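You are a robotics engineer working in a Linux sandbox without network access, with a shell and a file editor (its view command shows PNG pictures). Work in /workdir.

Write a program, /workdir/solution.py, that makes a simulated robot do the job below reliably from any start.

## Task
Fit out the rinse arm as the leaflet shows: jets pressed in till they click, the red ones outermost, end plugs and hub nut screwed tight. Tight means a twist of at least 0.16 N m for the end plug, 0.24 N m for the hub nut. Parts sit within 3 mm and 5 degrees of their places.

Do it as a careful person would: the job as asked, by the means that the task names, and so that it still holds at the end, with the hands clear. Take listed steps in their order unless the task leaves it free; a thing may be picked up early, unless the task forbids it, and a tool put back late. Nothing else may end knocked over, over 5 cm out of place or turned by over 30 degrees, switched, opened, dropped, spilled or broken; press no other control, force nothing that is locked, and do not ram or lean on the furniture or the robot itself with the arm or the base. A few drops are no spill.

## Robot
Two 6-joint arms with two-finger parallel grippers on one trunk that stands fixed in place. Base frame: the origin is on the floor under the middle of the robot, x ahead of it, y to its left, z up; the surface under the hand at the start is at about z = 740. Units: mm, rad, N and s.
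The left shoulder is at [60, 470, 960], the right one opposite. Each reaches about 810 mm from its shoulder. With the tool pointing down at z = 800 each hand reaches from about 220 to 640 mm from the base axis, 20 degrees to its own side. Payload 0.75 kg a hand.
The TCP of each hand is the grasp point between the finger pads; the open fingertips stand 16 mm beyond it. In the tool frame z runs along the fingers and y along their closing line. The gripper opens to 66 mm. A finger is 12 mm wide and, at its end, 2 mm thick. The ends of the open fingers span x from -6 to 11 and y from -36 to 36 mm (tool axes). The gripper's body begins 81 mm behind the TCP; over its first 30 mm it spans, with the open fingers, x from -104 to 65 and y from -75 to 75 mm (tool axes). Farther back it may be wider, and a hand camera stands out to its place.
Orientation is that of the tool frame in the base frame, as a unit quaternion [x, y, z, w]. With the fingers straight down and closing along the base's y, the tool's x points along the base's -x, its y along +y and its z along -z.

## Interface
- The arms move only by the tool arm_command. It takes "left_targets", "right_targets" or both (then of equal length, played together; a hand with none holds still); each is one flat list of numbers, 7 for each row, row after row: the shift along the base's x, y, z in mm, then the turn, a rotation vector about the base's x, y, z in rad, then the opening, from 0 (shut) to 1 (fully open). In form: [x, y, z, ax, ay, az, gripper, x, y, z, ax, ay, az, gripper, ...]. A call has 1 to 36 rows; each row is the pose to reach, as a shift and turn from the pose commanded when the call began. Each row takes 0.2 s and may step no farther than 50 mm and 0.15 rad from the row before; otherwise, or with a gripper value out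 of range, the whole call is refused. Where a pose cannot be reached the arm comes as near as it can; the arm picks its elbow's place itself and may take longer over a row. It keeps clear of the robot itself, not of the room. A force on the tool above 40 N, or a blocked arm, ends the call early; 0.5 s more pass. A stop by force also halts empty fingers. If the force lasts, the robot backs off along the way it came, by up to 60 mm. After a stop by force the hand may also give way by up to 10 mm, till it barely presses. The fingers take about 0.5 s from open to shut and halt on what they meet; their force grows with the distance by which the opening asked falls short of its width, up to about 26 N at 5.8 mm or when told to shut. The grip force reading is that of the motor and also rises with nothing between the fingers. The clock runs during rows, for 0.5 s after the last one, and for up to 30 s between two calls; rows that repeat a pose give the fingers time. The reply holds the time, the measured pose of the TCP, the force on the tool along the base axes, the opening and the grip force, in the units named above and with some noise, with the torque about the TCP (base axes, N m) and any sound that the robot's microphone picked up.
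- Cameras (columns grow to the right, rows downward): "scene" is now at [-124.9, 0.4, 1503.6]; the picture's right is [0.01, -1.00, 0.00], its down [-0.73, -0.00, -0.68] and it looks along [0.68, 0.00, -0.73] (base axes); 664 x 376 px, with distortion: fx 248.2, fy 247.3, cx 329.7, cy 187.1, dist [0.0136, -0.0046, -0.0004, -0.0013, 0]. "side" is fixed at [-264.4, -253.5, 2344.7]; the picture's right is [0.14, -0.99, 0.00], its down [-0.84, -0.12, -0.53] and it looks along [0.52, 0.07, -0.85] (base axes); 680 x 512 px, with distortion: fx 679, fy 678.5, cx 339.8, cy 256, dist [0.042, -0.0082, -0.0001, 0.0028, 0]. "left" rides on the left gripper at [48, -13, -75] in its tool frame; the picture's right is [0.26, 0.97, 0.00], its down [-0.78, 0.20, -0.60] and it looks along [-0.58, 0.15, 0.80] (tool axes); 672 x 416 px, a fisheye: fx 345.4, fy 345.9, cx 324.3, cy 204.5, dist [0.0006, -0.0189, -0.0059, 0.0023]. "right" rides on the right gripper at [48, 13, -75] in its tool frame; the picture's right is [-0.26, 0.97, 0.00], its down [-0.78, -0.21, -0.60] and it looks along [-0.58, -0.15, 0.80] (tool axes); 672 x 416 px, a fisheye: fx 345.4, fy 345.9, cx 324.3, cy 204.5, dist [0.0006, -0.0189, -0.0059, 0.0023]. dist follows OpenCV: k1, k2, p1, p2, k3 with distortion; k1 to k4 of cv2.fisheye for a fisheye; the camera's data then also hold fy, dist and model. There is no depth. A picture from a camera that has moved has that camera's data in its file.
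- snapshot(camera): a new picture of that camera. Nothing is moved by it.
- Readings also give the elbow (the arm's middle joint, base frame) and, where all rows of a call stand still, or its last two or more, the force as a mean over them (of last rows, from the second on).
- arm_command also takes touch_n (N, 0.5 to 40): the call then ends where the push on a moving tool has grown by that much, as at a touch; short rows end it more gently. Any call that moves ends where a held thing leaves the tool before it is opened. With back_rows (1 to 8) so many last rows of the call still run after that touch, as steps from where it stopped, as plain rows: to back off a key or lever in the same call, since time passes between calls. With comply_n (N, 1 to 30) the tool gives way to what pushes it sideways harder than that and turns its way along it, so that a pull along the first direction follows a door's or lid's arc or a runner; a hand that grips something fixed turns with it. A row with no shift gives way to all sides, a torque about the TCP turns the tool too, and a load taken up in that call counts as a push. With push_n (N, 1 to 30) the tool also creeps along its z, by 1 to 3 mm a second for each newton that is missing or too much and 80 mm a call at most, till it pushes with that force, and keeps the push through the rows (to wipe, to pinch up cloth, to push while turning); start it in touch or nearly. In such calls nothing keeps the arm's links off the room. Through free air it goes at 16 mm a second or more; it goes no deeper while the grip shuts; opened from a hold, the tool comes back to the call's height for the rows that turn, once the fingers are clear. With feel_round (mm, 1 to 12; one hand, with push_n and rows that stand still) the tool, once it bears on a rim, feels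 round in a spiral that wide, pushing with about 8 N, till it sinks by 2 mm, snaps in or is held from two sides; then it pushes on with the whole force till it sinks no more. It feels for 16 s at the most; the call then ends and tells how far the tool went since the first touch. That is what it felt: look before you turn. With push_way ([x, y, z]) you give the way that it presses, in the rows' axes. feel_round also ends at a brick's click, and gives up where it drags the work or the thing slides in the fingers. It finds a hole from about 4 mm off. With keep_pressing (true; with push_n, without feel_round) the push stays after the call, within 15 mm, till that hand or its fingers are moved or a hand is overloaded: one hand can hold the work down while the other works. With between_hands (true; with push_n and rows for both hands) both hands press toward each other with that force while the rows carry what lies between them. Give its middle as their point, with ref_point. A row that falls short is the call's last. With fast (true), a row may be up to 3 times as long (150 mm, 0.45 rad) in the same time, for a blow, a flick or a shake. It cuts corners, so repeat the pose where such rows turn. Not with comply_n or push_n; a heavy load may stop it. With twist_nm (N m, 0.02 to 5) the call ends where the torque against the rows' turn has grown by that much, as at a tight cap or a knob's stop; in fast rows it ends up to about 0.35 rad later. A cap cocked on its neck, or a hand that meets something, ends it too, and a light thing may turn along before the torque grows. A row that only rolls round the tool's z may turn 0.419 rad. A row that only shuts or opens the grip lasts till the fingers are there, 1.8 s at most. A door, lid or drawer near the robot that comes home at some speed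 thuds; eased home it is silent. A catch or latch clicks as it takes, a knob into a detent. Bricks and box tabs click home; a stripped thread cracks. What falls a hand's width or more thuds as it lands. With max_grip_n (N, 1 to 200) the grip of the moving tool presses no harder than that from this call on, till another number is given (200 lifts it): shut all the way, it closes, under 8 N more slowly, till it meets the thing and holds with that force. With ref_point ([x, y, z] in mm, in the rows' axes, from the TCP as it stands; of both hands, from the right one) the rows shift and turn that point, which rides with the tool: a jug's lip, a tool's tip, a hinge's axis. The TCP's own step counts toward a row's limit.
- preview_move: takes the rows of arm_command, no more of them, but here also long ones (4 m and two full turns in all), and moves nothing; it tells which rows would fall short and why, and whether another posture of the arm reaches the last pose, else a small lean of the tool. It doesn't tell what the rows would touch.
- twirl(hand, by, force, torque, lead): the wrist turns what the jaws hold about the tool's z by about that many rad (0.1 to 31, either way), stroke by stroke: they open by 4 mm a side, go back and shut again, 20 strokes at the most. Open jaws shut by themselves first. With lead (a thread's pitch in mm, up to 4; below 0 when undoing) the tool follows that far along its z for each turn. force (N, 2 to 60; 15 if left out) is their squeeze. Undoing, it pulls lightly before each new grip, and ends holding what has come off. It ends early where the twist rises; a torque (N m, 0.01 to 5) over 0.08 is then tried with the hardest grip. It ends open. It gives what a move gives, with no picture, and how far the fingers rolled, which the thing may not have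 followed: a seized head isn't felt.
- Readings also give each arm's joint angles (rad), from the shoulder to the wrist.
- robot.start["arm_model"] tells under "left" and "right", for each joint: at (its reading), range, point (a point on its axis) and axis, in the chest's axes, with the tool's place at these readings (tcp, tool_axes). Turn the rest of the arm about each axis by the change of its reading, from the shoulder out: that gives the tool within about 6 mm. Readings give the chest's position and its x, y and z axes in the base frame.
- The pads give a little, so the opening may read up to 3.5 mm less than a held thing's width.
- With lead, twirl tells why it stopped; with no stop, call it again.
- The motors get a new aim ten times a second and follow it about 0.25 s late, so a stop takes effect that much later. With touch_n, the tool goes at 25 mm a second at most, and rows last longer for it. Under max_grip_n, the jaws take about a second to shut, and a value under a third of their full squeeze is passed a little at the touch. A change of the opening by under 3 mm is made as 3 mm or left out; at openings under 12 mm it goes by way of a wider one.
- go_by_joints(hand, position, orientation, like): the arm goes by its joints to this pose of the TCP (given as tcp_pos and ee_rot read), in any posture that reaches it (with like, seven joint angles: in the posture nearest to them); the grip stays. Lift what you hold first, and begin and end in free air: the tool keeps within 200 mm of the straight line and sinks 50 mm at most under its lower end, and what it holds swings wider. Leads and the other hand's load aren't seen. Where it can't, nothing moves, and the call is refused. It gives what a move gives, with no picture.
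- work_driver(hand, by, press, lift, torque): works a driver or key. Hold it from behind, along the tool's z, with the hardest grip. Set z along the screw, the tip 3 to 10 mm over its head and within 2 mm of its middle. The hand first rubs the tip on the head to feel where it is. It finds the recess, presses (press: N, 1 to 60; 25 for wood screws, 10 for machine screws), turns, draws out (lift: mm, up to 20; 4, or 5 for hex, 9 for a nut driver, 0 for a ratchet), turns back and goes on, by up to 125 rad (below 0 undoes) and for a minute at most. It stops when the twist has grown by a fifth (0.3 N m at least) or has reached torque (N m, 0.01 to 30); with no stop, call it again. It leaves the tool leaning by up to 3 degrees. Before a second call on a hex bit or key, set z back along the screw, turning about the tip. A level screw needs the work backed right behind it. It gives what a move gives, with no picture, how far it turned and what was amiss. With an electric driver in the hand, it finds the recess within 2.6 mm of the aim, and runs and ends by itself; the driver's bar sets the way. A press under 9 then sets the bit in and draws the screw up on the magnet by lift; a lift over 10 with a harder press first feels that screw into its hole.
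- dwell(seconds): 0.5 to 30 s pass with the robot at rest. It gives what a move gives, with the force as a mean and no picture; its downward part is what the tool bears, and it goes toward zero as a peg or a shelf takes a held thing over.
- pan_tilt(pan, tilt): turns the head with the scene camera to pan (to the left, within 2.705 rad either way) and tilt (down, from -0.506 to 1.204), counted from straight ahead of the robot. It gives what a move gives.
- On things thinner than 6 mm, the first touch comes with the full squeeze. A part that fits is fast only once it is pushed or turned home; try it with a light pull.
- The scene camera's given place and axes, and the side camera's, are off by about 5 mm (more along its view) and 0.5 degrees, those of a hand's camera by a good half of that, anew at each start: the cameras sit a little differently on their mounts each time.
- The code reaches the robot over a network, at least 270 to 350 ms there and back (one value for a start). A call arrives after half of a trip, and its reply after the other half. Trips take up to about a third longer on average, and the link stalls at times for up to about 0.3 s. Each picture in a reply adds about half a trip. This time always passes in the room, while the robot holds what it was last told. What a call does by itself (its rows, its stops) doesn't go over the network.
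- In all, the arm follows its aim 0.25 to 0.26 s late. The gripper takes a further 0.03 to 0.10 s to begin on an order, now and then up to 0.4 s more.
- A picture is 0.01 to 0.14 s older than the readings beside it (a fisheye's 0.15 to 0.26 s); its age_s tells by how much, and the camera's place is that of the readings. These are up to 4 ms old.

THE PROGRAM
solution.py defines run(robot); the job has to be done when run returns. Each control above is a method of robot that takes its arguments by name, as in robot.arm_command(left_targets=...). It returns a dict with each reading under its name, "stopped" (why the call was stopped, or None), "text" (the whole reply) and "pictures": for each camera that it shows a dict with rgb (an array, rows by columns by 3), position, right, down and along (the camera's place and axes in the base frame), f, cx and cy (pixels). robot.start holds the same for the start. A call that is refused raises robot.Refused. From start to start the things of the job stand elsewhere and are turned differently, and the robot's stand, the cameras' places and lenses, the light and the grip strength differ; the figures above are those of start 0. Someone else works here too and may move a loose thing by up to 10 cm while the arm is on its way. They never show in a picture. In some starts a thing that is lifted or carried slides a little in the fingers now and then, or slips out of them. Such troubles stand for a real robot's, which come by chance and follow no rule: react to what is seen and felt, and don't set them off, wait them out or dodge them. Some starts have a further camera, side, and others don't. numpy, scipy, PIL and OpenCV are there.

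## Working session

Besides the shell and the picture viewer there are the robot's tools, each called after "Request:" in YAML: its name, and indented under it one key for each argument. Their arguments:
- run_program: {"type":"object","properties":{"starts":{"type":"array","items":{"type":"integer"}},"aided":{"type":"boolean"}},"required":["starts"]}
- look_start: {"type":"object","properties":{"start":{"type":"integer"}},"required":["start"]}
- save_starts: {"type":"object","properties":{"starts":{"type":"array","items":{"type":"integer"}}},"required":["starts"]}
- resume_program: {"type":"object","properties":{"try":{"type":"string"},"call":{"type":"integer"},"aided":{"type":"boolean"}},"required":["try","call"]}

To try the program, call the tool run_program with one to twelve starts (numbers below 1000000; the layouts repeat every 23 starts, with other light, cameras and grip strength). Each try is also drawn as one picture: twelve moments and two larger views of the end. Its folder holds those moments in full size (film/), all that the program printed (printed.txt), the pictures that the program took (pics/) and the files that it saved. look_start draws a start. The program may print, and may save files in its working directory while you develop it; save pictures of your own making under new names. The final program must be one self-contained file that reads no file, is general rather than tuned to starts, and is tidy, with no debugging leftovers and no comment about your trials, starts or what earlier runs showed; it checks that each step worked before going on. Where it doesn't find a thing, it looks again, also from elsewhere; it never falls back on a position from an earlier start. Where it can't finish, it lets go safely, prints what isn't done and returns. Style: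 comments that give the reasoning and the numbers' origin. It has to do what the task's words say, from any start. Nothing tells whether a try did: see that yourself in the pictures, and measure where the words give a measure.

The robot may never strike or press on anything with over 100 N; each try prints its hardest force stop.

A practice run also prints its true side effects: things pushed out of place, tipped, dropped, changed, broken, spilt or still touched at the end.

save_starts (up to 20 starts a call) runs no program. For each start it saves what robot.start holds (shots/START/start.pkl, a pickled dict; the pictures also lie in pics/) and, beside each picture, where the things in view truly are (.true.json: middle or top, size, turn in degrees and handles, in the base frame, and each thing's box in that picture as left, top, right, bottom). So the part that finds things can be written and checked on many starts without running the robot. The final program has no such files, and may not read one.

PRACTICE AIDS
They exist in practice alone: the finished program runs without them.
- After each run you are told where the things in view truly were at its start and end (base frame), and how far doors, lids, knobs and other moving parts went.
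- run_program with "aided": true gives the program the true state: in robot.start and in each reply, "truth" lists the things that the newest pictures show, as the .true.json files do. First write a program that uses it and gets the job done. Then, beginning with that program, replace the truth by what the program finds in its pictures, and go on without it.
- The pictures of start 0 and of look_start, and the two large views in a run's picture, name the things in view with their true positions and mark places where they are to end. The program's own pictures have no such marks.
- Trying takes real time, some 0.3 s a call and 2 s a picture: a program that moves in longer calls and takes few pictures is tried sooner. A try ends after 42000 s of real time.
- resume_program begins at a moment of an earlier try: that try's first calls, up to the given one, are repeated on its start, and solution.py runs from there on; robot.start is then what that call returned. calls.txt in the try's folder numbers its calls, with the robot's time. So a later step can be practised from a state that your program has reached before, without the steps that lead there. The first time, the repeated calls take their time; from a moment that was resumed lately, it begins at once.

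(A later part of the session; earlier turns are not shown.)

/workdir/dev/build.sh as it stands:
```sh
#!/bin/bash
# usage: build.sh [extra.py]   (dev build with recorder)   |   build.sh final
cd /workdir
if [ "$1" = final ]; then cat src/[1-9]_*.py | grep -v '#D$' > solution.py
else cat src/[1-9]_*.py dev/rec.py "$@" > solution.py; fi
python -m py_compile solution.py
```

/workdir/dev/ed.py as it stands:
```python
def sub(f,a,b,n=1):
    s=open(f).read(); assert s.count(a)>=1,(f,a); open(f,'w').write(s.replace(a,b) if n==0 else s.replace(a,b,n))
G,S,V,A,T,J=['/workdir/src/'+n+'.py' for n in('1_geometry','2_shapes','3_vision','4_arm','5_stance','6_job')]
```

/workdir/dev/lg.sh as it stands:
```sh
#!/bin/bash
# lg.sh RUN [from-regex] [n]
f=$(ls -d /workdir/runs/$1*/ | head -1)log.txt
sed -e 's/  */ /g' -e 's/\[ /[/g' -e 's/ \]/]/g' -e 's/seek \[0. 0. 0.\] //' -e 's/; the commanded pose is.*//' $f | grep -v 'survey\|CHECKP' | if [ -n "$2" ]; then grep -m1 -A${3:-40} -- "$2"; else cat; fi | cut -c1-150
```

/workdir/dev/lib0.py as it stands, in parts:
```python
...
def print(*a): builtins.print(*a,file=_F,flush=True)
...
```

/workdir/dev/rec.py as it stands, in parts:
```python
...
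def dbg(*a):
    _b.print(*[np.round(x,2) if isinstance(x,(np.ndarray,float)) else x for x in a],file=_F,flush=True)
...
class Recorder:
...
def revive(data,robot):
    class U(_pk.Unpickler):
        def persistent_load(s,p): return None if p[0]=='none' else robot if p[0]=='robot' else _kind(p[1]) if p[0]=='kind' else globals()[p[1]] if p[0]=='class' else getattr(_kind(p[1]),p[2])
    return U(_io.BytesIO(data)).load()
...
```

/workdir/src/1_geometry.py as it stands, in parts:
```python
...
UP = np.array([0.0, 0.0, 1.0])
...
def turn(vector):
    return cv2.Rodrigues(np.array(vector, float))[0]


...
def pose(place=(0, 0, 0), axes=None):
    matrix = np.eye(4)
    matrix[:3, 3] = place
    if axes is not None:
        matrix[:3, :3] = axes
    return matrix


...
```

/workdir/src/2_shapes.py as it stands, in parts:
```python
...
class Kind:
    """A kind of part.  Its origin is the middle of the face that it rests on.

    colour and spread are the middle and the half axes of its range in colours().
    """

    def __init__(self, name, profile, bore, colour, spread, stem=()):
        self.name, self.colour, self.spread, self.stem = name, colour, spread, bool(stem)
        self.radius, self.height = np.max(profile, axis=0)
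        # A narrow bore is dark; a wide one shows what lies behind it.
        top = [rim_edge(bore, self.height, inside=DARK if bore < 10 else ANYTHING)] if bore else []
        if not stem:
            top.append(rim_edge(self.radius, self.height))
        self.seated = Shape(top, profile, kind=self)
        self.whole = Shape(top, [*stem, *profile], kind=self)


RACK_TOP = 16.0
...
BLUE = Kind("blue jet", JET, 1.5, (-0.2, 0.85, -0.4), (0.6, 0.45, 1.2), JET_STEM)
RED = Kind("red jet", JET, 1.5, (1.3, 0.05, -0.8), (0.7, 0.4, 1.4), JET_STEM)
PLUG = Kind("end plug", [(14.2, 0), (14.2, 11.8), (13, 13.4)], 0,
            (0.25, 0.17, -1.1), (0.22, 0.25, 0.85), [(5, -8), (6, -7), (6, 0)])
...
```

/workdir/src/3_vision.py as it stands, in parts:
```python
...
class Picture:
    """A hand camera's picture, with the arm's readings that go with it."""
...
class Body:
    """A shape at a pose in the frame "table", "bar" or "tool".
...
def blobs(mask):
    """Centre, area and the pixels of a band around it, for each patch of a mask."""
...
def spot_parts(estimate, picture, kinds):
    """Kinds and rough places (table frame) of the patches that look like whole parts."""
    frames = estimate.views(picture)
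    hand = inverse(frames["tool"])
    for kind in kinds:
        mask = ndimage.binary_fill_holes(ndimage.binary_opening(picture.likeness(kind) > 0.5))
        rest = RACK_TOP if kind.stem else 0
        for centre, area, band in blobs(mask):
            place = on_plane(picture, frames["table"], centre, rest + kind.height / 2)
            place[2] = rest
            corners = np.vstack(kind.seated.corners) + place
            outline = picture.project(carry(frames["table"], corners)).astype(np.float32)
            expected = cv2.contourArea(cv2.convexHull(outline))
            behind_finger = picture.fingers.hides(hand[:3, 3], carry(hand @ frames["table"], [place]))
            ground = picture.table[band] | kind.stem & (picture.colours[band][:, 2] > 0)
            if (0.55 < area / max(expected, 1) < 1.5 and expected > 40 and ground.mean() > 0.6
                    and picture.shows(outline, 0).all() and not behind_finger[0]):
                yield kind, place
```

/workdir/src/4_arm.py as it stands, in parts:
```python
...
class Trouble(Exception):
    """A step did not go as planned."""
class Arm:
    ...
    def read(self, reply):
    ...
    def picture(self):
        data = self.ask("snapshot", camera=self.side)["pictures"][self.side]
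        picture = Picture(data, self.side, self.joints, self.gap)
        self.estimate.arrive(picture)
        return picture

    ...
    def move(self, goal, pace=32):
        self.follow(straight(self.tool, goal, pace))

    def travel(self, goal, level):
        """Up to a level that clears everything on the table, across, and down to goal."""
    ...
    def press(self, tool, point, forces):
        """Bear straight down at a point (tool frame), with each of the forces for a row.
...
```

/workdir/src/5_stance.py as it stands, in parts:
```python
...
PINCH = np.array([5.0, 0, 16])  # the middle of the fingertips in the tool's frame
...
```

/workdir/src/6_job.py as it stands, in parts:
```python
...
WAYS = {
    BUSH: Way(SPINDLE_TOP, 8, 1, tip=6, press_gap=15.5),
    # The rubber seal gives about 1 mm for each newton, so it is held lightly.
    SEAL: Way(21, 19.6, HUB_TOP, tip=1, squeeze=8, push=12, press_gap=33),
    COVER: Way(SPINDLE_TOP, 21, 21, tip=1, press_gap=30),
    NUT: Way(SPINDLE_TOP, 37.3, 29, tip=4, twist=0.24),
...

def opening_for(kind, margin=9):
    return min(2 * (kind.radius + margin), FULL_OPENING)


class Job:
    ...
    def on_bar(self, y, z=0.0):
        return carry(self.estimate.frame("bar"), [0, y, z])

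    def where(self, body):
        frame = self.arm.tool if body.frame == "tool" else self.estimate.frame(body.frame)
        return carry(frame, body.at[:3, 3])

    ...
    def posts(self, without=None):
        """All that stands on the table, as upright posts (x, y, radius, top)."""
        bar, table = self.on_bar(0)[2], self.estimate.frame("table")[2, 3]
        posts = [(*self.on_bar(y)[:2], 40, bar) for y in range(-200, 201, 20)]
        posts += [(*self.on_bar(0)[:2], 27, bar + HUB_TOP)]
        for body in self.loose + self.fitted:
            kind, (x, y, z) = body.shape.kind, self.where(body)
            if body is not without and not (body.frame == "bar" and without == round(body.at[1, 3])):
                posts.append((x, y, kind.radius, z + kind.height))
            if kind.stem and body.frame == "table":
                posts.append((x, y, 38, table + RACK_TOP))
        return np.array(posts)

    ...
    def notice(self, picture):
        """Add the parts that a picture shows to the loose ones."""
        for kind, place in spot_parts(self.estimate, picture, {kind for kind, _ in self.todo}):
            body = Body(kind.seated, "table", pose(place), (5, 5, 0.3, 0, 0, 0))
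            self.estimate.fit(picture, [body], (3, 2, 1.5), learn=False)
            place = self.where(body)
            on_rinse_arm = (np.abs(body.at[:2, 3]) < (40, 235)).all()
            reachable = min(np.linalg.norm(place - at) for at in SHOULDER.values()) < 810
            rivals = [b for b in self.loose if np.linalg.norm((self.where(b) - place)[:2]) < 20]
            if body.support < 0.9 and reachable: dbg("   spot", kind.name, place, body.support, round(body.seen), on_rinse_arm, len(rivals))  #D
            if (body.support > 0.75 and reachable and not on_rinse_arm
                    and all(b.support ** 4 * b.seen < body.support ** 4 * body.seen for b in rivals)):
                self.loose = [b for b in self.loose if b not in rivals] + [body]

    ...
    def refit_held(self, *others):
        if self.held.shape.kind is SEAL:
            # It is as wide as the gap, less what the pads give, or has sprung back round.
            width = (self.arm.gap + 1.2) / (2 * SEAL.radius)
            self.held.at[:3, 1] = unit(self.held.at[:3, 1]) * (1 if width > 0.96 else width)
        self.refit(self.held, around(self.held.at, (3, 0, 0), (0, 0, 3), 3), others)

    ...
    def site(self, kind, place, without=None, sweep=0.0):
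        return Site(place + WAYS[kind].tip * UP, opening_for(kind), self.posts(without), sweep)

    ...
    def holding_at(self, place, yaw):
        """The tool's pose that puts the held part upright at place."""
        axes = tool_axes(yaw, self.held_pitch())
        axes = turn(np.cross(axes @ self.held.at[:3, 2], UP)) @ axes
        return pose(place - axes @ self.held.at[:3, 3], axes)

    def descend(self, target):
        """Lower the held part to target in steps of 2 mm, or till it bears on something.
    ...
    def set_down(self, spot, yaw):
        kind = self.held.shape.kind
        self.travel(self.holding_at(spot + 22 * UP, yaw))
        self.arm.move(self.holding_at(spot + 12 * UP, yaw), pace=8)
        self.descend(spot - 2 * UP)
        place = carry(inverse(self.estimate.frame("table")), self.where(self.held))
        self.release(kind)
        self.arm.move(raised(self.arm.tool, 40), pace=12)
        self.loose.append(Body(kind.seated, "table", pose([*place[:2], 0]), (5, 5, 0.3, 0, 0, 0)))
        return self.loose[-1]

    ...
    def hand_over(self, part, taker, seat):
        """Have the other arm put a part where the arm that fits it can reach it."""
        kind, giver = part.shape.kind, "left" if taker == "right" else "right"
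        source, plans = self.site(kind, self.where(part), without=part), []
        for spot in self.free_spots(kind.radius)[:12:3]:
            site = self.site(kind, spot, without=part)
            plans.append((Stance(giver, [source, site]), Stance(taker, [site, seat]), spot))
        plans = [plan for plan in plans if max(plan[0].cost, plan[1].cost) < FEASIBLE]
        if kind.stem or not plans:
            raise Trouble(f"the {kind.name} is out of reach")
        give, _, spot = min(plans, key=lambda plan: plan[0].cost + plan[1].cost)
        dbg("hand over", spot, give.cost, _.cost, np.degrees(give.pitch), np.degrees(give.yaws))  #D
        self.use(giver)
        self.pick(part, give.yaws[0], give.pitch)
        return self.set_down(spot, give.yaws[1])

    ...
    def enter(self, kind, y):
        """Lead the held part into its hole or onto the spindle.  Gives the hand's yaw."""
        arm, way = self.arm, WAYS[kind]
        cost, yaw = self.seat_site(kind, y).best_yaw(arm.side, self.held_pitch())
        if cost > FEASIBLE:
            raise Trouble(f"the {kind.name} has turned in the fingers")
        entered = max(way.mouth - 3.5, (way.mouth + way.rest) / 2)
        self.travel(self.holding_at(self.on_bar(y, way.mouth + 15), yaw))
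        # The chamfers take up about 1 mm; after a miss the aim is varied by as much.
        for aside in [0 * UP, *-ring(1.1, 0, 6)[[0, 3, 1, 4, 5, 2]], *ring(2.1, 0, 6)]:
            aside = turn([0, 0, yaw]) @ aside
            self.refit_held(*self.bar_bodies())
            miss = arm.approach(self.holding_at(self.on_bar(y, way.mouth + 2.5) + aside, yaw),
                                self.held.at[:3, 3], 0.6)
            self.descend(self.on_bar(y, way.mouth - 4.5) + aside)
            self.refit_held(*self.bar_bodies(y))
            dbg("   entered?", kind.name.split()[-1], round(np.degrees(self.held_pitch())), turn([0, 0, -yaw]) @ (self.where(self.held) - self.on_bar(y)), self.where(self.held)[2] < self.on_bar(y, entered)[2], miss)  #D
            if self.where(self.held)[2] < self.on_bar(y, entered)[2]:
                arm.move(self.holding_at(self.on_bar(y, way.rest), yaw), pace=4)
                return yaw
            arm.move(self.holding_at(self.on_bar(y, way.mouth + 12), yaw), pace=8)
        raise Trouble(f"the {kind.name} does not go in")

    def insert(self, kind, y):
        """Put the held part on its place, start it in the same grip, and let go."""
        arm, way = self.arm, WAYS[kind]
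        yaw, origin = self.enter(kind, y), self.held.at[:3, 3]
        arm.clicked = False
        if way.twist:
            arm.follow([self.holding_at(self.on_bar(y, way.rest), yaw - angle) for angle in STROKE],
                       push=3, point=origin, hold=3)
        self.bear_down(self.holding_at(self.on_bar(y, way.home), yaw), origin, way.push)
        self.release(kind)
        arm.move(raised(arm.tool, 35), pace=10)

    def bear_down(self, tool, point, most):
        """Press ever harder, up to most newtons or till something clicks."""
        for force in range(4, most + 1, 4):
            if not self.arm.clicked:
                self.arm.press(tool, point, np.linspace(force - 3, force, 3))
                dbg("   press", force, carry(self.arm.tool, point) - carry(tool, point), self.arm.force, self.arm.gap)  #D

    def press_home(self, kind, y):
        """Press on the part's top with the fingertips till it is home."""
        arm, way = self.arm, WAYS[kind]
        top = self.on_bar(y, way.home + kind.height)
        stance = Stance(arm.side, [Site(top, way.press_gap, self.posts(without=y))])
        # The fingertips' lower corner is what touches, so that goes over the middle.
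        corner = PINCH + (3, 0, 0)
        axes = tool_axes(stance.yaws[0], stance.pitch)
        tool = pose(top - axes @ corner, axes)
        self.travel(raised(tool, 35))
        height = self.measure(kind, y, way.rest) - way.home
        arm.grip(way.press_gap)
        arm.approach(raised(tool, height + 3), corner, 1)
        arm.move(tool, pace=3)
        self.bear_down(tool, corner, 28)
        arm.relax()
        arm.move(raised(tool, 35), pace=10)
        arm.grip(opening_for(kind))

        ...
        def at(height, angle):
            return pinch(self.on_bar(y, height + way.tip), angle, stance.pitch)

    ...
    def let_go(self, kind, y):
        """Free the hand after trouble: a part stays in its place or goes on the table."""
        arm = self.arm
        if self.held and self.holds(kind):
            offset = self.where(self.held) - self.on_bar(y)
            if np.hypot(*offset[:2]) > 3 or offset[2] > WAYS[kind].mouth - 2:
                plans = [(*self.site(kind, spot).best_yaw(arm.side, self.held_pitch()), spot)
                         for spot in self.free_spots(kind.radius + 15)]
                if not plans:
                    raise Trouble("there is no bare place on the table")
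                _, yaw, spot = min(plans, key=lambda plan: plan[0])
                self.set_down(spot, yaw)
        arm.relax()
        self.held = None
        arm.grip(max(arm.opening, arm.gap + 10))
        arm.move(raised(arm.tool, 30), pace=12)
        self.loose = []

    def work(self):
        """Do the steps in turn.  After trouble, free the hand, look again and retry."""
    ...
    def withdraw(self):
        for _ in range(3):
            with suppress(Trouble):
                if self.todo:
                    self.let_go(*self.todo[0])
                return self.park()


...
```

```bash
cd /workdir/dev; cat > t14.py <<'E'
import glob,re,numpy as np
np.set_printoptions(precision=1,suppress=True)
A=[];B=[]
for d in sorted(glob.glob('/workdir/runs/02[569]*')+glob.glob('/workdir/runs/03*')):
    t=open(d+'/log.txt').read(); t=re.sub(r' +',' ',t).replace('[ ','[').replace(' ]',']')
    for s in t.split('=== STEP ')[1:]:
        for g in s.split('\n gap ')[1:]:
            m=[np.array(x.split(),float) for x in re.findall(r'held .*moved \[(.*?)\]',g.split('approach')[0] if 0 else g)]
            if 'seal' in s[:12] or not m: continue
            A.append(m[0])
            if len(m)>1: B.append(m[1])
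            if np.linalg.norm(m[0])>2.8 or len(m)>1 and np.linalg.norm(m[1])>1.3: print(d[-12:],s.split('\n')[0],m[:2])
print(len(A),np.mean(A,0),np.std(A,0),len(B),np.std(B,0))
E
python t14.py; grep -l "left the tool" ../runs/*/log.txt ../runs/*/printed.txt 2>/dev/null | tr '\n' ' '
```

```text
s/025_start0 red jet 135 1445.3 [array([-0.4, -0.1,  0.1]), array([1.1, 0. , 1.3])]
s/026_start4 blue jet 95 1270.3 [array([-0.6,  0. ,  0.5]), array([ 2.3, -0. ,  3.7])]
s/029_start1 hub cover 0 714.9 [array([1.6, 0. , 2.7]), array([ 0.1,  0. , -0.1])]
s/030_start3 bearing bush 0 0.0 [array([-0.8, -0.2, -0.5]), array([2.1, 0.3, 2.2])]
s/030_start3 blue jet -55 959.9 [array([-0.3, -0.1, -0.5]), array([ 1.4,  0.1, -0.7])]
/031_start12 hub cover 0 455.6 [array([-0.3, -0.1, -0.1]), array([ 0.7, -0.1,  1.2])]
s/031_start7 hub nut 0 547.3 [array([-1.5, -0.1,  0.6]), array([1.6, 0. , 1.1])]
s/031_start7 blue jet 55 1212.4 [array([-0.1,  0. ,  0.1]), array([ 1.6, -0.1,  0.4])]
s/031_start7 end plug -187 1546.7 [array([ 0.5, -0. , -0. ]), array([ 0.3, -0.1,  1.6])]
174 [ 0.1 -0.1 -0.3] [0.8 0.1 0.5] 162 [0.3 0.1 0.4]
../runs/012_start0/log.txt ../runs/014_start0/log.txt ../runs/025_start0/log.txt ../runs/029_start2/log.txt ../runs/025_start0/printed.txt ../runs/029_start2/printed.txt 
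```

```bash
cd /workdir/dev; python - <<'E'
from ed import *
sub(S,'''    colour and spread are the middle and the half axes of its range in colours().
    """''','''    colour and spread are the middle and the half axes of its range in Picture.colours;
    stem is how far it reaches below its origin.
    """''')
sub(S,'''        self.name, self.colour, self.spread, self.stem = name, colour, spread, bool(stem)
''','''        self.name, self.colour, self.spread = name, colour, spread
        self.stem = -stem[0][1] if stem else 0
''')
sub(V,'''        rest = RACK_TOP if kind.stem else 0
        for centre, area, band in blobs(mask):
''','''        for centre, area, band in blobs(mask):
            # A part with a stem sits in a white rack, or stands on its stem on the table.
            racked = bool(kind.stem) and picture.table[band].mean() < 0.8
            rest = RACK_TOP if racked else kind.stem
''')
sub(V,'''ground = picture.table[band] | kind.stem & (''','''ground = picture.table[band] | racked & (''')
sub(J,'''            if kind.stem and body.frame == "table":''','''            if body.frame == "table" and body.at[2, 3] > RACK_TOP - 4:''')
sub(J,'''        kind = self.held.shape.kind
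        self.travel(self.holding_at(spot + 22 * UP, yaw))
        self.arm.move(self.holding_at(spot + 12 * UP, yaw), pace=8)
        self.descend(spot - 2 * UP)
''','''        kind = self.held.shape.kind
        spot = spot + kind.stem * UP
        self.travel(self.holding_at(spot + 30 * UP, yaw))
        self.refit_held()
        self.arm.move(self.holding_at(spot + 12 * UP, yaw), pace=8)
        self.descend(spot - 2 * UP)
''')
sub(J,'''        self.loose.append(Body(kind.seated, "table", pose([*place[:2], 0]), (5, 5, 0.3, 0, 0, 0)))
''','''        self.loose.append(standing(kind, [*place[:2], kind.stem]))
''')
sub(J,'''            body = Body(kind.seated, "table", pose(place), (5, 5, 0.3, 0, 0, 0))
''','''            body = standing(kind, place)
''')
sub(J,'''def opening_for(''','''def standing(kind, place):
    return Body(kind.seated, "table", pose(place), (5, 5, 0.3, 0, 0, 0))


def opening_for(''')
sub(J,'''            site = self.site(kind, spot, without=part)
''','''            site = self.site(kind, spot + kind.stem * UP, without=part)
''')
sub(J,'''        if kind.stem or not plans:''','''        if not plans:''')
sub(J,'''            self.descend(self.on_bar(y, way.mouth - 4.5) + aside)
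''','''            self.descend(self.on_bar(y, way.mouth - 4.5) + aside)
            # A stem's short chamfer moves the arm aside only under a firmer push.
            for force in (4, 8, 12) if kind.stem else ():
                if self.where(self.held)[2] > self.on_bar(y, entered)[2]:
                    arm.press(self.holding_at(self.on_bar(y, way.mouth - 1) + aside, yaw),
                              self.held.at[:3, 3], [force - 2, force])
                    dbg("   urge", force, turn([0, 0, -yaw]) @ (self.where(self.held) - self.on_bar(y)))  #D
''')
sub(J,'''        yaw, origin = self.enter(kind, y), self.held.at[:3, 3]
        arm.clicked = False
''','''        arm.clicked = False
        yaw, origin = self.enter(kind, y), self.held.at[:3, 3]
''')
sub(J,'push=20','push=28',0)
sub(J,'''        self.bear_down(tool, corner, 28)''','''        self.bear_down(tool, corner, 32)''')
sub(J,'''        corner = PINCH + (3, 0, 0)''','''        corner = PINCH + (4, 0, 0)''')
E
cd ..; cat > dev/e20.py <<'E'

# test: jets are pushed too lightly in the grip, so that the fingertips have to press them home
WAYS[BLUE].push = 0
def run(robot):
    robot=Recorder(robot); job=revive(open('/workdir/runs/031_start10/'+CK,'rb').read(),robot)
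    job.work(); job.withdraw(); print([k.name for k,_ in job.todo])
E
ls runs/031_start10/c*.pkl | tr '\n' ' '; grep STEP runs/031_start10/log.txt | head -12
```

```text
runs/031_start10/c000.pkl runs/031_start10/c1002.pkl runs/031_start10/c1018.pkl runs/031_start10/c1034.pkl runs/031_start10/c1050.pkl runs/031_start10/c129.pkl runs/031_start10/c213.pkl runs/031_start10/c248.pkl runs/031_start10/c579.pkl runs/031_start10/c650.pkl runs/031_start10/c688.pkl runs/031_start10/c722.pkl runs/031_start10/c767.pkl runs/031_start10/c809.pkl runs/031_start10/c977.pkl === STEP bearing bush 0 0.0
=== STEP hub seal 0 258.6
=== STEP hub cover 0 426.1
=== STEP hub nut 0 487.4
=== STEP blue jet -55 1088.2
=== STEP blue jet -95 1199.8
=== STEP blue jet 55 1265.0
=== STEP blue jet 95 1329.1
=== STEP red jet -135 1409.9
=== STEP red jet 135 1481.9
=== STEP red jet 135 1738.5
=== STEP red jet 135 1797.0
```

```bash
cd /workdir; cat > dev/e20.py <<'E'

# test: blue jets get no push in the grip; the first red jet and the first plug are set down once
WAYS[BLUE].push = 0
_enter=Job.enter;_once=set()
def enter(self,kind,y):
    if kind in (RED,PLUG) and kind not in _once:
        _once.add(kind); raise Trouble('forced')
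    return _enter(self,kind,y)
Job.enter=enter
def run(robot):
    robot=Recorder(robot); job=revive(open('/workdir/runs/031_start10/c579.pkl','rb').read(),robot)
    job.work(); job.withdraw(); print([k.name for k,_ in job.todo])
E
dev/build.sh dev/e20.py
```

```text
(no output)
```

Request:
resume_program:
  try: "031_start10"
  call: 579
  aided: true

```text
start 10: the program crashed; ended at 1425 s after 187 calls; force stops 0; side effects: ra jet is still touched; picture: runs/032_start10/film.png
truly, at the start (base frame, mm): bearing bush middle [519.0, 122.0, 750.0], turned -115.0 degrees; hub seal middle [701.0, 159.0, 744.0], turned -86.0 degrees; hub cover middle [693.0, -482.0, 744.0], turned -87.0 degrees; red drive jet middle [495.0, -43.0, 760.0], turned -82.0 degrees; blue fan jet middle [489.0, 2.0, 760.0], turned -82.0 degrees; blue fan jet middle [501.0, -87.0, 760.0], turned -82.0 degrees; blue fan jet middle [373.0, -202.0, 760.0], turned -82.0 degrees; blue fan jet middle [367.0, -158.0, 760.0], turned -82.0 degrees; red drive jet middle [379.0, -247.0, 760.0], turned -82.0 degrees; end plug middle [481.0, 56.0, 759.0], turned -82.0 degrees; end plug middle [386.0, -302.0, 759.0], turned -82.0 degrees; hub nut middle [566.0, -437.0, 747.0], turned -111.0 degrees; right jet rack middle [377.0, -232.0, 748.0], turned -82.0 degrees; left jet rack middle [491.0, -13.0, 748.0], turned -82.0 degrees; rinse arm middle [585.0, -150.0, 785.0], turned -90.0 degrees
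truly, at the end (base frame, mm): bearing bush middle [585.0, -150.0, 785.0], turned -145.0 degrees; hub seal middle [585.0, -150.0, 789.0], turned 167.0 degrees; hub cover middle [586.0, -150.0, 799.0], turned -54.0 degrees; red drive jet middle [495.0, -43.0, 760.0], turned -82.0 degrees; blue fan jet middle [585.0, -55.0, 779.0], turned -140.0 degrees; blue fan jet middle [585.0, -95.0, 779.0], turned -180.0 degrees; blue fan jet middle [585.0, -205.0, 779.0], turned -130.0 degrees; blue fan jet middle [585.0, -245.0, 779.0], turned -65.0 degrees; red drive jet middle [379.0, -249.0, 818.0], turned -81.0 degrees; end plug middle [480.0, 56.0, 759.0], turned -82.0 degrees; end plug middle [387.0, -302.0, 759.0], turned -82.0 degrees; hub nut middle [585.0, -150.0, 810.0], turned -92.0 degrees; right jet rack middle [377.0, -233.0, 748.0], turned -82.0 degrees; rinse arm middle [585.0, -150.0, 785.0], turned -90.0 degrees; left jet rack middle [490.0, -13.0, 748.0], turned -82.0 degrees; leaflet middle [820.0, -179.0, 873.0], turned -108.0 degrees
TROUBLE 187 red jet forced
Traceback (most recent call last):
  File "solution.py", line 1593, in run
    job.work(); job.withdraw(); print([k.name for k,_ in job.todo])
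    ~~~~~~~~^^
  File "solution.py", line 1500, in work
    self.let_go(*self.todo[0])
    ~~~~~~~~~~~^^^^^^^^^^^^^^^
  File "solution.py", line 1482, in let_go
    for spot in self.free_spots(kind.radius + 15)]
                ~~~~~~~~~~~~~~~^^^^^^^^^^^^^^^^^^
  File "solution.py", line 1277, in free_spots
    pixels = picture.project(carry(view, spot + ring(radius + 8, 0)))
  File "solution.py", line 314, in project
    scale = angle * self.stretch(np.minimum(angle, 1.2)) / off_axis
                    ~~~~~~~~~~~~^^^^^^^^^^^^^^^^^^^^^^^^
  File "solution.py", line 307, in stretch
    k, square = self.dist, angle * angle
                ^^^^^^^^^
AttributeError: 'Picture' object has no attribute 'dist'
```

```bash
cd /workdir/dev; ./lg.sh 032 | grep -v '^[0-9]* held\|approach\|^ gap' | grep -v '^[0-9]* table.*sup \(1.00\|0.9\)' | sed 's/ moved.*//' | cut -c1-100 | awk '/STEP end plug 187/{exit} {print}' | head -120
```

```text
=== STEP blue jet -55 1088.2
stance right 0.15 26.0 [85.08 36.27] [368.61 -210.31 753.18]
 entered? jet 25 [-0.48 0.2 2.44] True [-0.08 0.33 -1.78]
33 bar [-0.1 -55.2 0.9] lean[0.3 0.2] T[5. 8. 3.] 0 sup 0.98/213 0.84/1029
 press 4 [0.56 1.01 0.97] [4.2 2.8 10.1] 0.0
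 press 8 [0.5 0.85 0.74] [4.5 1.6 14.4] 0.0
 press 12 [-0.86 0.56 0.1] [-0.2 0.6 19.3] 0.0
 >> 43 heard: snap
 press 16 [-0.18 0.52 -0.54] [0.2 0.7 19.4] 0.0
47 bar [-0.1 -55.1 -0.1] lean[0.3 0.3] T[5. 8. 3.] 0 sup 1.00/208 0.87/966
=== STEP blue jet -95 1170.9
stance right 0.13 22.0 [5.21 22.67] [362.85 -164.96 753.74]
 urge 4 [1.44 0.13 6.81]
 >> 73 heard: snap
 urge 8 [-1.36 -0.13 -0.09]
 entered? jet 20 [-0.15 -0.08 0.15] True [-0.35 -0.15 0.53]
79 bar [0. -95. -0.2] lean[0.2 0.] T[4. 8. 2.] 0 sup 0.98/220 0.85/1169
=== STEP blue jet 55 1224.5
stance right 0.72 42.0 [75.67 -14.83] [497.29 -94.28 754.3]
 entered? jet 46 [-0.34 -0.14 3.44] True [-0.1 0.41 -2.4]
115 bar [0.2 55. 1.1] lean[0.4 0.3] T[3. 8. 2.] 0 sup 0.98/215 0.91/720
 press 4 [0.68 1.34 1.02] [2.9 3.1 11.] 0.0
 press 8 [0.24 1.63 0.54] [2.8 2.4 14.1] 0.0
 >> 123 heard: snap
 press 12 [-0.01 1.28 0.04] [0.3 0.3 15.8] 0.0
127 bar [-0.3 55. 0.2] lean[0.2 0.3] T[4. 8. 2.] 0 sup 0.98/206 0.92/724
=== STEP blue jet 95 1315.7
stance right 0.36 34.0 [72.5 7.98] [485.97 -5.08 754.41]
 entered? jet 34 [0.65 0.32 1.9] True [0.19 0.55 0.81]
159 bar [-0.1 94.9 1.] lean[0.1 0.2] T[3. 8. 2.] 0 sup 0.98/213 0.98/541
 press 4 [0.38 0.83 0.93] [-4.7 -3.5 10.3] 0.0
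 press 8 [0.26 0.51 0.75] [-4.4 -2.8 14.1] 0.0
 >> 169 heard: snap
 press 12 [0.11 0.61 -0.01] [-4.2 -3.1 14.8] 0.0
173 bar [-0. 95.1 0.] lean[0.2 0.2] T[3. 7. 2.] 0 sup 0.98/194 0.98/520
=== STEP red jet -135 1399.2
stance right 0.16 22.0 [84.63 18.85] [374.18 -253. 754.35]
!!! TROUBLE forced
=== STEP red jet -135 1423.9
```

```bash
cd /workdir; cat dev/build.sh; wc -l src/*.py dev/rec.py dev/e20.py; ls runs | tail -5
```

```text
#!/bin/bash
# usage: build.sh [extra.py]   (dev build with recorder)   |   build.sh final
cd /workdir
if [ "$1" = final ]; then cat src/[1-9]_*.py | grep -v '#D$' > solution.py
else cat src/[1-9]_*.py dev/rec.py "$@" > solution.py; fi
python -m py_compile solution.py
  117 src/1_geometry.py
  157 src/2_shapes.py
  394 src/3_vision.py
  216 src/4_arm.py
   83 src/5_stance.py
  557 src/6_job.py
   57 dev/rec.py
   12 dev/e20.py
 1593 total
031_start14
031_start7
031_start8
031_start9
032_start10
```

```bash
cd /workdir; cat src/1_geometry.py src/2_shapes.py
```

```text
from contextlib import suppress

import cv2
import numpy as np
from numpy.linalg import inv as inverse
from scipy import ndimage
from scipy.spatial import ConvexHull
from scipy.spatial.transform import Rotation

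# ----------------------------------------------------------------------------
# Poses (4 x 4 matrices, mm) and the arms' kinematics
# ----------------------------------------------------------------------------

UP = np.array([0.0, 0.0, 1.0])


def unit(v):
    return v / np.maximum(np.linalg.norm(v, axis=-1, keepdims=True), 1e-9)


def turn(vector):
    return cv2.Rodrigues(np.array(vector, float))[0]


def turn_between(start, end):
    """Rotation vector that takes one pose's axes to the other's."""
    return Rotation.from_matrix(end[:3, :3] @ start[:3, :3].T).as_rotvec()


def pose(place=(0, 0, 0), axes=None):
    matrix = np.eye(4)
    matrix[:3, 3] = place
    if axes is not None:
        matrix[:3, :3] = axes
    return matrix


def carry(matrix, points):
    return np.asarray(points, float) @ matrix[:3, :3].T + matrix[:3, 3]


def nudged(matrix, shift, rotation=(0, 0, 0)):
    """The pose shifted, and turned about its own origin, in its parent's axes."""
    return pose(matrix[:3, 3] + shift, turn(rotation) @ matrix[:3, :3])


def raised(matrix, height):
    return nudged(matrix, height * UP)


def heading(yaw):
    return np.array([np.cos(yaw), np.sin(yaw), 0.0])


def tool_axes(yaw, pitch):
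    """Fingers down and closing level, their tips leaning by pitch toward yaw."""
    return turn([0, 0, yaw]) @ turn([0, np.pi - pitch, 0])


# The link lengths and joint signs are those of robot.start["arm_model"],
# written as a closed form so that the inverse is exact.
SHOULDER = {"left": np.array([60.0, 470, 960]), "right": np.array([60.0, -470, 960])}
JOINT_SIGNS = {"left": np.array([-1.0, 1, 1, -1, 1, -1]), "right": np.ones(6)}
UPPER_ARM = np.array([60.0, 0, 300])
FOREARM = 300.0
WRIST_TO_TCP = 199.7
FLANGE = np.array([[0.0, 0, 1], [0, 1, 0], [-1, 0, 0]])


def chain(side, q):
    """The tool's pose, and the direction of and a point on each joint's axis."""
    base = turn([0, 0, q[0]])
    elbow = SHOULDER[side] + base @ turn([0, q[1], 0]) @ UPPER_ARM
    fore = base @ turn([0, q[1] + q[2] - np.pi / 2, 0])
    wrist = elbow + fore[:, 0] * FOREARM
    rolled = fore @ turn([q[3], 0, 0])
    hand = rolled @ turn([0, q[4], 0]) @ turn([q[5], 0, 0])
    axes = np.array([UP, base[:, 1], base[:, 1], fore[:, 0], rolled[:, 1], hand[:, 0]])
    points = np.array([SHOULDER[side], SHOULDER[side], elbow, wrist, wrist, wrist])
    return pose(wrist + hand[:, 0] * WRIST_TO_TCP, hand @ FLANGE), axes, points


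def jacobian(side, q, point=None):
    """Shift of a point that rides with the tool, and the tool's turn, per joint."""
    tool, axes, points = chain(side, q)
    point = tool[:3, 3] if point is None else point
    return np.vstack([np.cross(axes, point - points).T, axes.T])


def wrist_offset(side, tool):
    return tool[:3, 3] - tool[:3, 2] * WRIST_TO_TCP - SHOULDER[side]


def solve_joints(side, tool):
    """Joint angles with the elbow up; beyond reach, those of the stretched arm."""
    wrist = wrist_offset(side, tool)
    upper = np.linalg.norm(UPPER_ARM)
    cosine = (wrist @ wrist - upper ** 2 - FOREARM ** 2) / (2 * upper * FOREARM)
    bend = np.arccos(np.clip(cosine, -1, 0.99))
    lean = np.arctan2(np.hypot(*wrist[:2]), wrist[2])
    lean -= np.arctan2(FOREARM * np.sin(bend), upper + FOREARM * np.cos(bend))
    crank = np.arctan2(UPPER_ARM[0], UPPER_ARM[2])
    swing = np.arctan2(wrist[1], wrist[0])
    fore = turn([0, 0, swing]) @ turn([0, lean + bend - np.pi / 2, 0])
    m = fore.T @ tool[:3, :3] @ FLANGE.T
    return np.array([swing, lean - crank, bend + crank, np.arctan2(m[1, 0], -m[2, 0]),
                     np.arccos(np.clip(m[0, 0], -1, 1)), np.arctan2(m[0, 1], m[0, 2])])


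def camera_mount(side):
    """The hand camera in the tool's frame (x right, y down, z along), as designed."""
    s = 1 if side == "right" else -1
    along = unit(np.array([-0.5768, -0.1538 * s, 0.8023]))
    down = unit(np.cross(along, [-0.2573 * s, 0.9663, 0]))
    return pose([48.3, 12.8 * s, -75], np.column_stack([np.cross(down, along), down, along]))


# ----------------------------------------------------------------------------
# Shapes: the edges that are matched in pictures and the solids that hide them
# ----------------------------------------------------------------------------

def ring(radius, z, count=24, centre=(0, 0)):
    angle = np.linspace(0, 2 * np.pi, count, endpoint=False)
    return np.column_stack([centre[0] + radius * np.cos(angle),
                            centre[1] + radius * np.sin(angle), np.full(count, z)])


def box(xs, ys, zs):
    return np.array([(x, y, z) for x in xs for y in ys for z in zs], float)


# An edge is a table with a row for each short piece of it: a point, the step to the
# next point, the direction out of the thing, and what lies on the inner side.
ANYTHING, DARK, OWN_COLOUR = 0, 1, 2


def line_edge(start, end, count, outward=(0, 0, 0), inside=ANYTHING):
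    step = np.subtract(end, start) / count
    points = start + (np.arange(count)[:, None] + 0.5) * step
    return np.hstack([points, np.tile([*step, *outward, inside], (count, 1))])


def rim_edge(radius, z, centre=(0, 0), inside=ANYTHING):
    count = int(12 + 2 * radius)
    outward = ring(1, 0, count)
    step = np.cross(UP, outward) * 2 * np.pi * radius / count
    return np.column_stack([ring(radius, z, count, centre), step, outward, np.full(count, inside)])


class Shape:
    """Edges that are always there, a turned profile of (radius, z), and convex solids."""

    def __init__(self, edges=(), profile=(), solids=(), margin=-0.3, kind=None):
        self.fixed_edges, self.kind = np.vstack([np.zeros((0, 10)), *edges]), kind
        self.profile = np.reshape(profile, (-1, 2)).astype(float)
        self.walls = [(*a, *b) for a, b in zip(profile, profile[1:]) if b[1] > a[1]]
        self.corners = [np.vstack([ring(r0, z0), ring(r1, z1)]) for r0, z0, r1, z1 in self.walls]
        self.corners += list(solids)
        # A margin under zero keeps a solid from hiding the edges on its own surface.
        self.planes = [np.unique(ConvexHull(c).equations.round(6), axis=0) - [0, 0, 0, margin]
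                       for c in self.corners]

    def edges(self, eye):
        """The fixed edges, and the profile's outline as it is seen from eye."""
        rows = [np.zeros((0, 10))]
        bearing, distance = np.arctan2(eye[1], eye[0]), np.hypot(eye[0], eye[1])
        for r0, z0, r1, z1 in self.walls:
            radius_at_eye = r0 + (r1 - r0) * (eye[2] - z0) / (z1 - z0)
            if abs(radius_at_eye) < 0.95 * distance:
                for sign in (-1, 1):
                    out = heading(bearing + sign * np.arccos(radius_at_eye / distance))
                    rows.append(line_edge(r0 * out + z0 * UP, r1 * out + z1 * UP,
                                          int(1 + (z1 - z0) / 1.5), out, OWN_COLOUR))
        # A rim is outline where just one of the two faces that meet in it faces the eye.
        runs = np.vstack([(1, 0), np.diff(self.profile, axis=0), (-1, 0)])
        for (radius, z), below, above in zip(self.profile, runs, runs[1:]):
            if below[0] * above[1] > below[1] * above[0]:
                rim = rim_edge(radius, z, inside=OWN_COLOUR)
                ahead = rim[:, 6:8] @ eye[:2] - radius
                first, second = (dz * ahead - dr * (eye[2] - z) for dr, dz in (below, above))
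                run = unit(below) + unit(above)
                rim[:, 6:9] = rim[:, 6:9] * run[1] - UP * run[0]
                rows.append(rim[first * second < 0])
        outline = np.vstack(rows)
        # What stands before the thing's own body shows too faintly to be of use.
        return np.vstack([self.fixed_edges, outline[~self.hides(eye, 2 * outline[:, :3] - eye)]])

    def hides(self, eye, points):
        """Whether the sight line to each point passes through one of the solids."""
        hidden = np.zeros(len(points), bool)
        for planes in self.planes:
            outside = planes[:, :3] @ eye + planes[:, 3]
            rate = (points - eye) @ planes[:, :3].T
            crossing = -outside / np.where(np.abs(rate) < 1e-9, 1e-9, rate)
            enter = np.where(rate < 0, crossing, 0).max(1)
            leave = np.where(rate >= 0, crossing, 1).min(1)
            hidden |= np.maximum(enter, 0) < np.minimum(leave, 1)
        return hidden


def finger_shape(gap):
    """Both fingers in the tool's frame, measured in the hand cameras' pictures.

    The edges are the three that border the gap: the tip, the far inner edge and the
    near outer edge.  The solids (blade and knuckle) are a little too large.
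    """
    outline = [((0.5, -0.04, 15.85), (7, 0.08, 16.1), (0, -1, 1)),
               ((-2.02, 0.25, 13), (-14.58, 3.71, -22), (-1, -1, 0)),
               ((9.35, 3.45, 13), (13.23, 11.42, -6), (1, 1, 0))]
    blade = np.vstack([box((-1, 8.5), (0, 2), [16]), box((-14.6, 16.5), (3.7, 18), [-22]),
                       box((-30, 23), (7, 25), [-60]), box((-22, 22), (7, 25), [-85])])
    knuckle = np.vstack([box((10, 19), (6, 23), [-34]), box((10, 30), (7, 25), (-45, -58))])
    edges, solids = [], []
    for mirror in np.array([(1, 1, 1), (1, -1, 1)]):
        shift = mirror * (0, gap / 2, 0)
        edges += [line_edge(mirror * a + shift, mirror * b + shift, 10, mirror * outward, DARK)
                  for a, b, outward in outline]
        solids += [mirror * blade + shift, mirror * knuckle + shift]
    return Shape(edges, solids=solids, margin=0.4)


# The rinse arm's own frame has its origin on the bar's top under the spindle and
# its y along the bar.  All sizes were measured in the hand cameras' pictures.
BAR_ABOVE_TABLE = 34.0
HUB_TOP = 10.0
SPINDLE_TOP = 42.0
BLUE_HOLES, RED_HOLES, PLUG_HOLES = (-55, -95, 55, 95), (-135, 135), (-187, 187)
HOLES = sorted(BLUE_HOLES + RED_HOLES + PLUG_HOLES)


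def bar_shape(filled):
    """The rinse arm without those holes' rims that have been filled."""
    edges = [rim_edge(6.75 if y in PLUG_HOLES else 4.75, 0, (0, y), DARK)
             for y in HOLES if y not in filled]
    edges += [line_edge((18 * x, 32 * y, 0), (18 * x, 160 * y, 0), 40)
              for x in (-1, 1) for y in (-1, 1)]
    edges.append(rim_edge(12.8, HUB_TOP))
    return Shape(edges, [(27, 0), (27, HUB_TOP), (4.8, HUB_TOP), (4.8, SPINDLE_TOP - 3)])


class Kind:
    """A kind of part.  Its origin is the middle of the face that it rests on.

    colour and spread are the middle and the half axes of its range in Picture.colours;
    stem is how far it reaches below its origin.
    """

    def __init__(self, name, profile, bore, colour, spread, stem=()):
        self.name, self.colour, self.spread = name, colour, spread
        self.stem = -stem[0][1] if stem else 0
        self.radius, self.height = np.max(profile, axis=0)
        # A narrow bore is dark; a wide one shows what lies behind it.
        top = [rim_edge(bore, self.height, inside=DARK if bore < 10 else ANYTHING)] if bore else []
        if not stem:
            top.append(rim_edge(self.radius, self.height))
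        self.seated = Shape(top, profile, kind=self)
        self.whole = Shape(top, [*stem, *profile], kind=self)


RACK_TOP = 16.0
JET = [(8.85, 0), (8.85, 11.2), (8.25, 11.8), (6, 11.8), (6, 14.95), (3.85, 17.2)]
JET_STEM = [(3.6, -7.8), (4.4, -6.6), (4.4, 0)]
BUSH = Kind("bearing bush", [(12.4, 0), (12.4, 20)], 5.45, (0.27, 0.03, 0.1), (0.16, 0.3, 0.9))
SEAL = Kind("hub seal", [(22, 0), (22, 9)], 12.9, (0.85, -0.6, -0.4), (0.4, 0.7, 1.2))
COVER = Kind("hub cover", [(25, 0), (25, 8)], 5.45, (0.26, 0.1, 0), (0.15, 0.2, 0.9))
NUT = Kind("hub nut", [(11, 0), (11, 3.9), (16.1, 3.9), (16.1, 15)], 5.2,
           (0.42, -0.8, -0.3), (0.24, 0.65, 1.2))
BLUE = Kind("blue jet", JET, 1.5, (-0.2, 0.85, -0.4), (0.6, 0.45, 1.2), JET_STEM)
RED = Kind("red jet", JET, 1.5, (1.3, 0.05, -0.8), (0.7, 0.4, 1.4), JET_STEM)
PLUG = Kind("end plug", [(14.2, 0), (14.2, 11.8), (13, 13.4)], 0,
            (0.25, 0.17, -1.1), (0.22, 0.25, 0.85), [(5, -8), (6, -7), (6, 0)])
KINDS = (BUSH, SEAL, COVER, NUT, BLUE, RED, PLUG)
```

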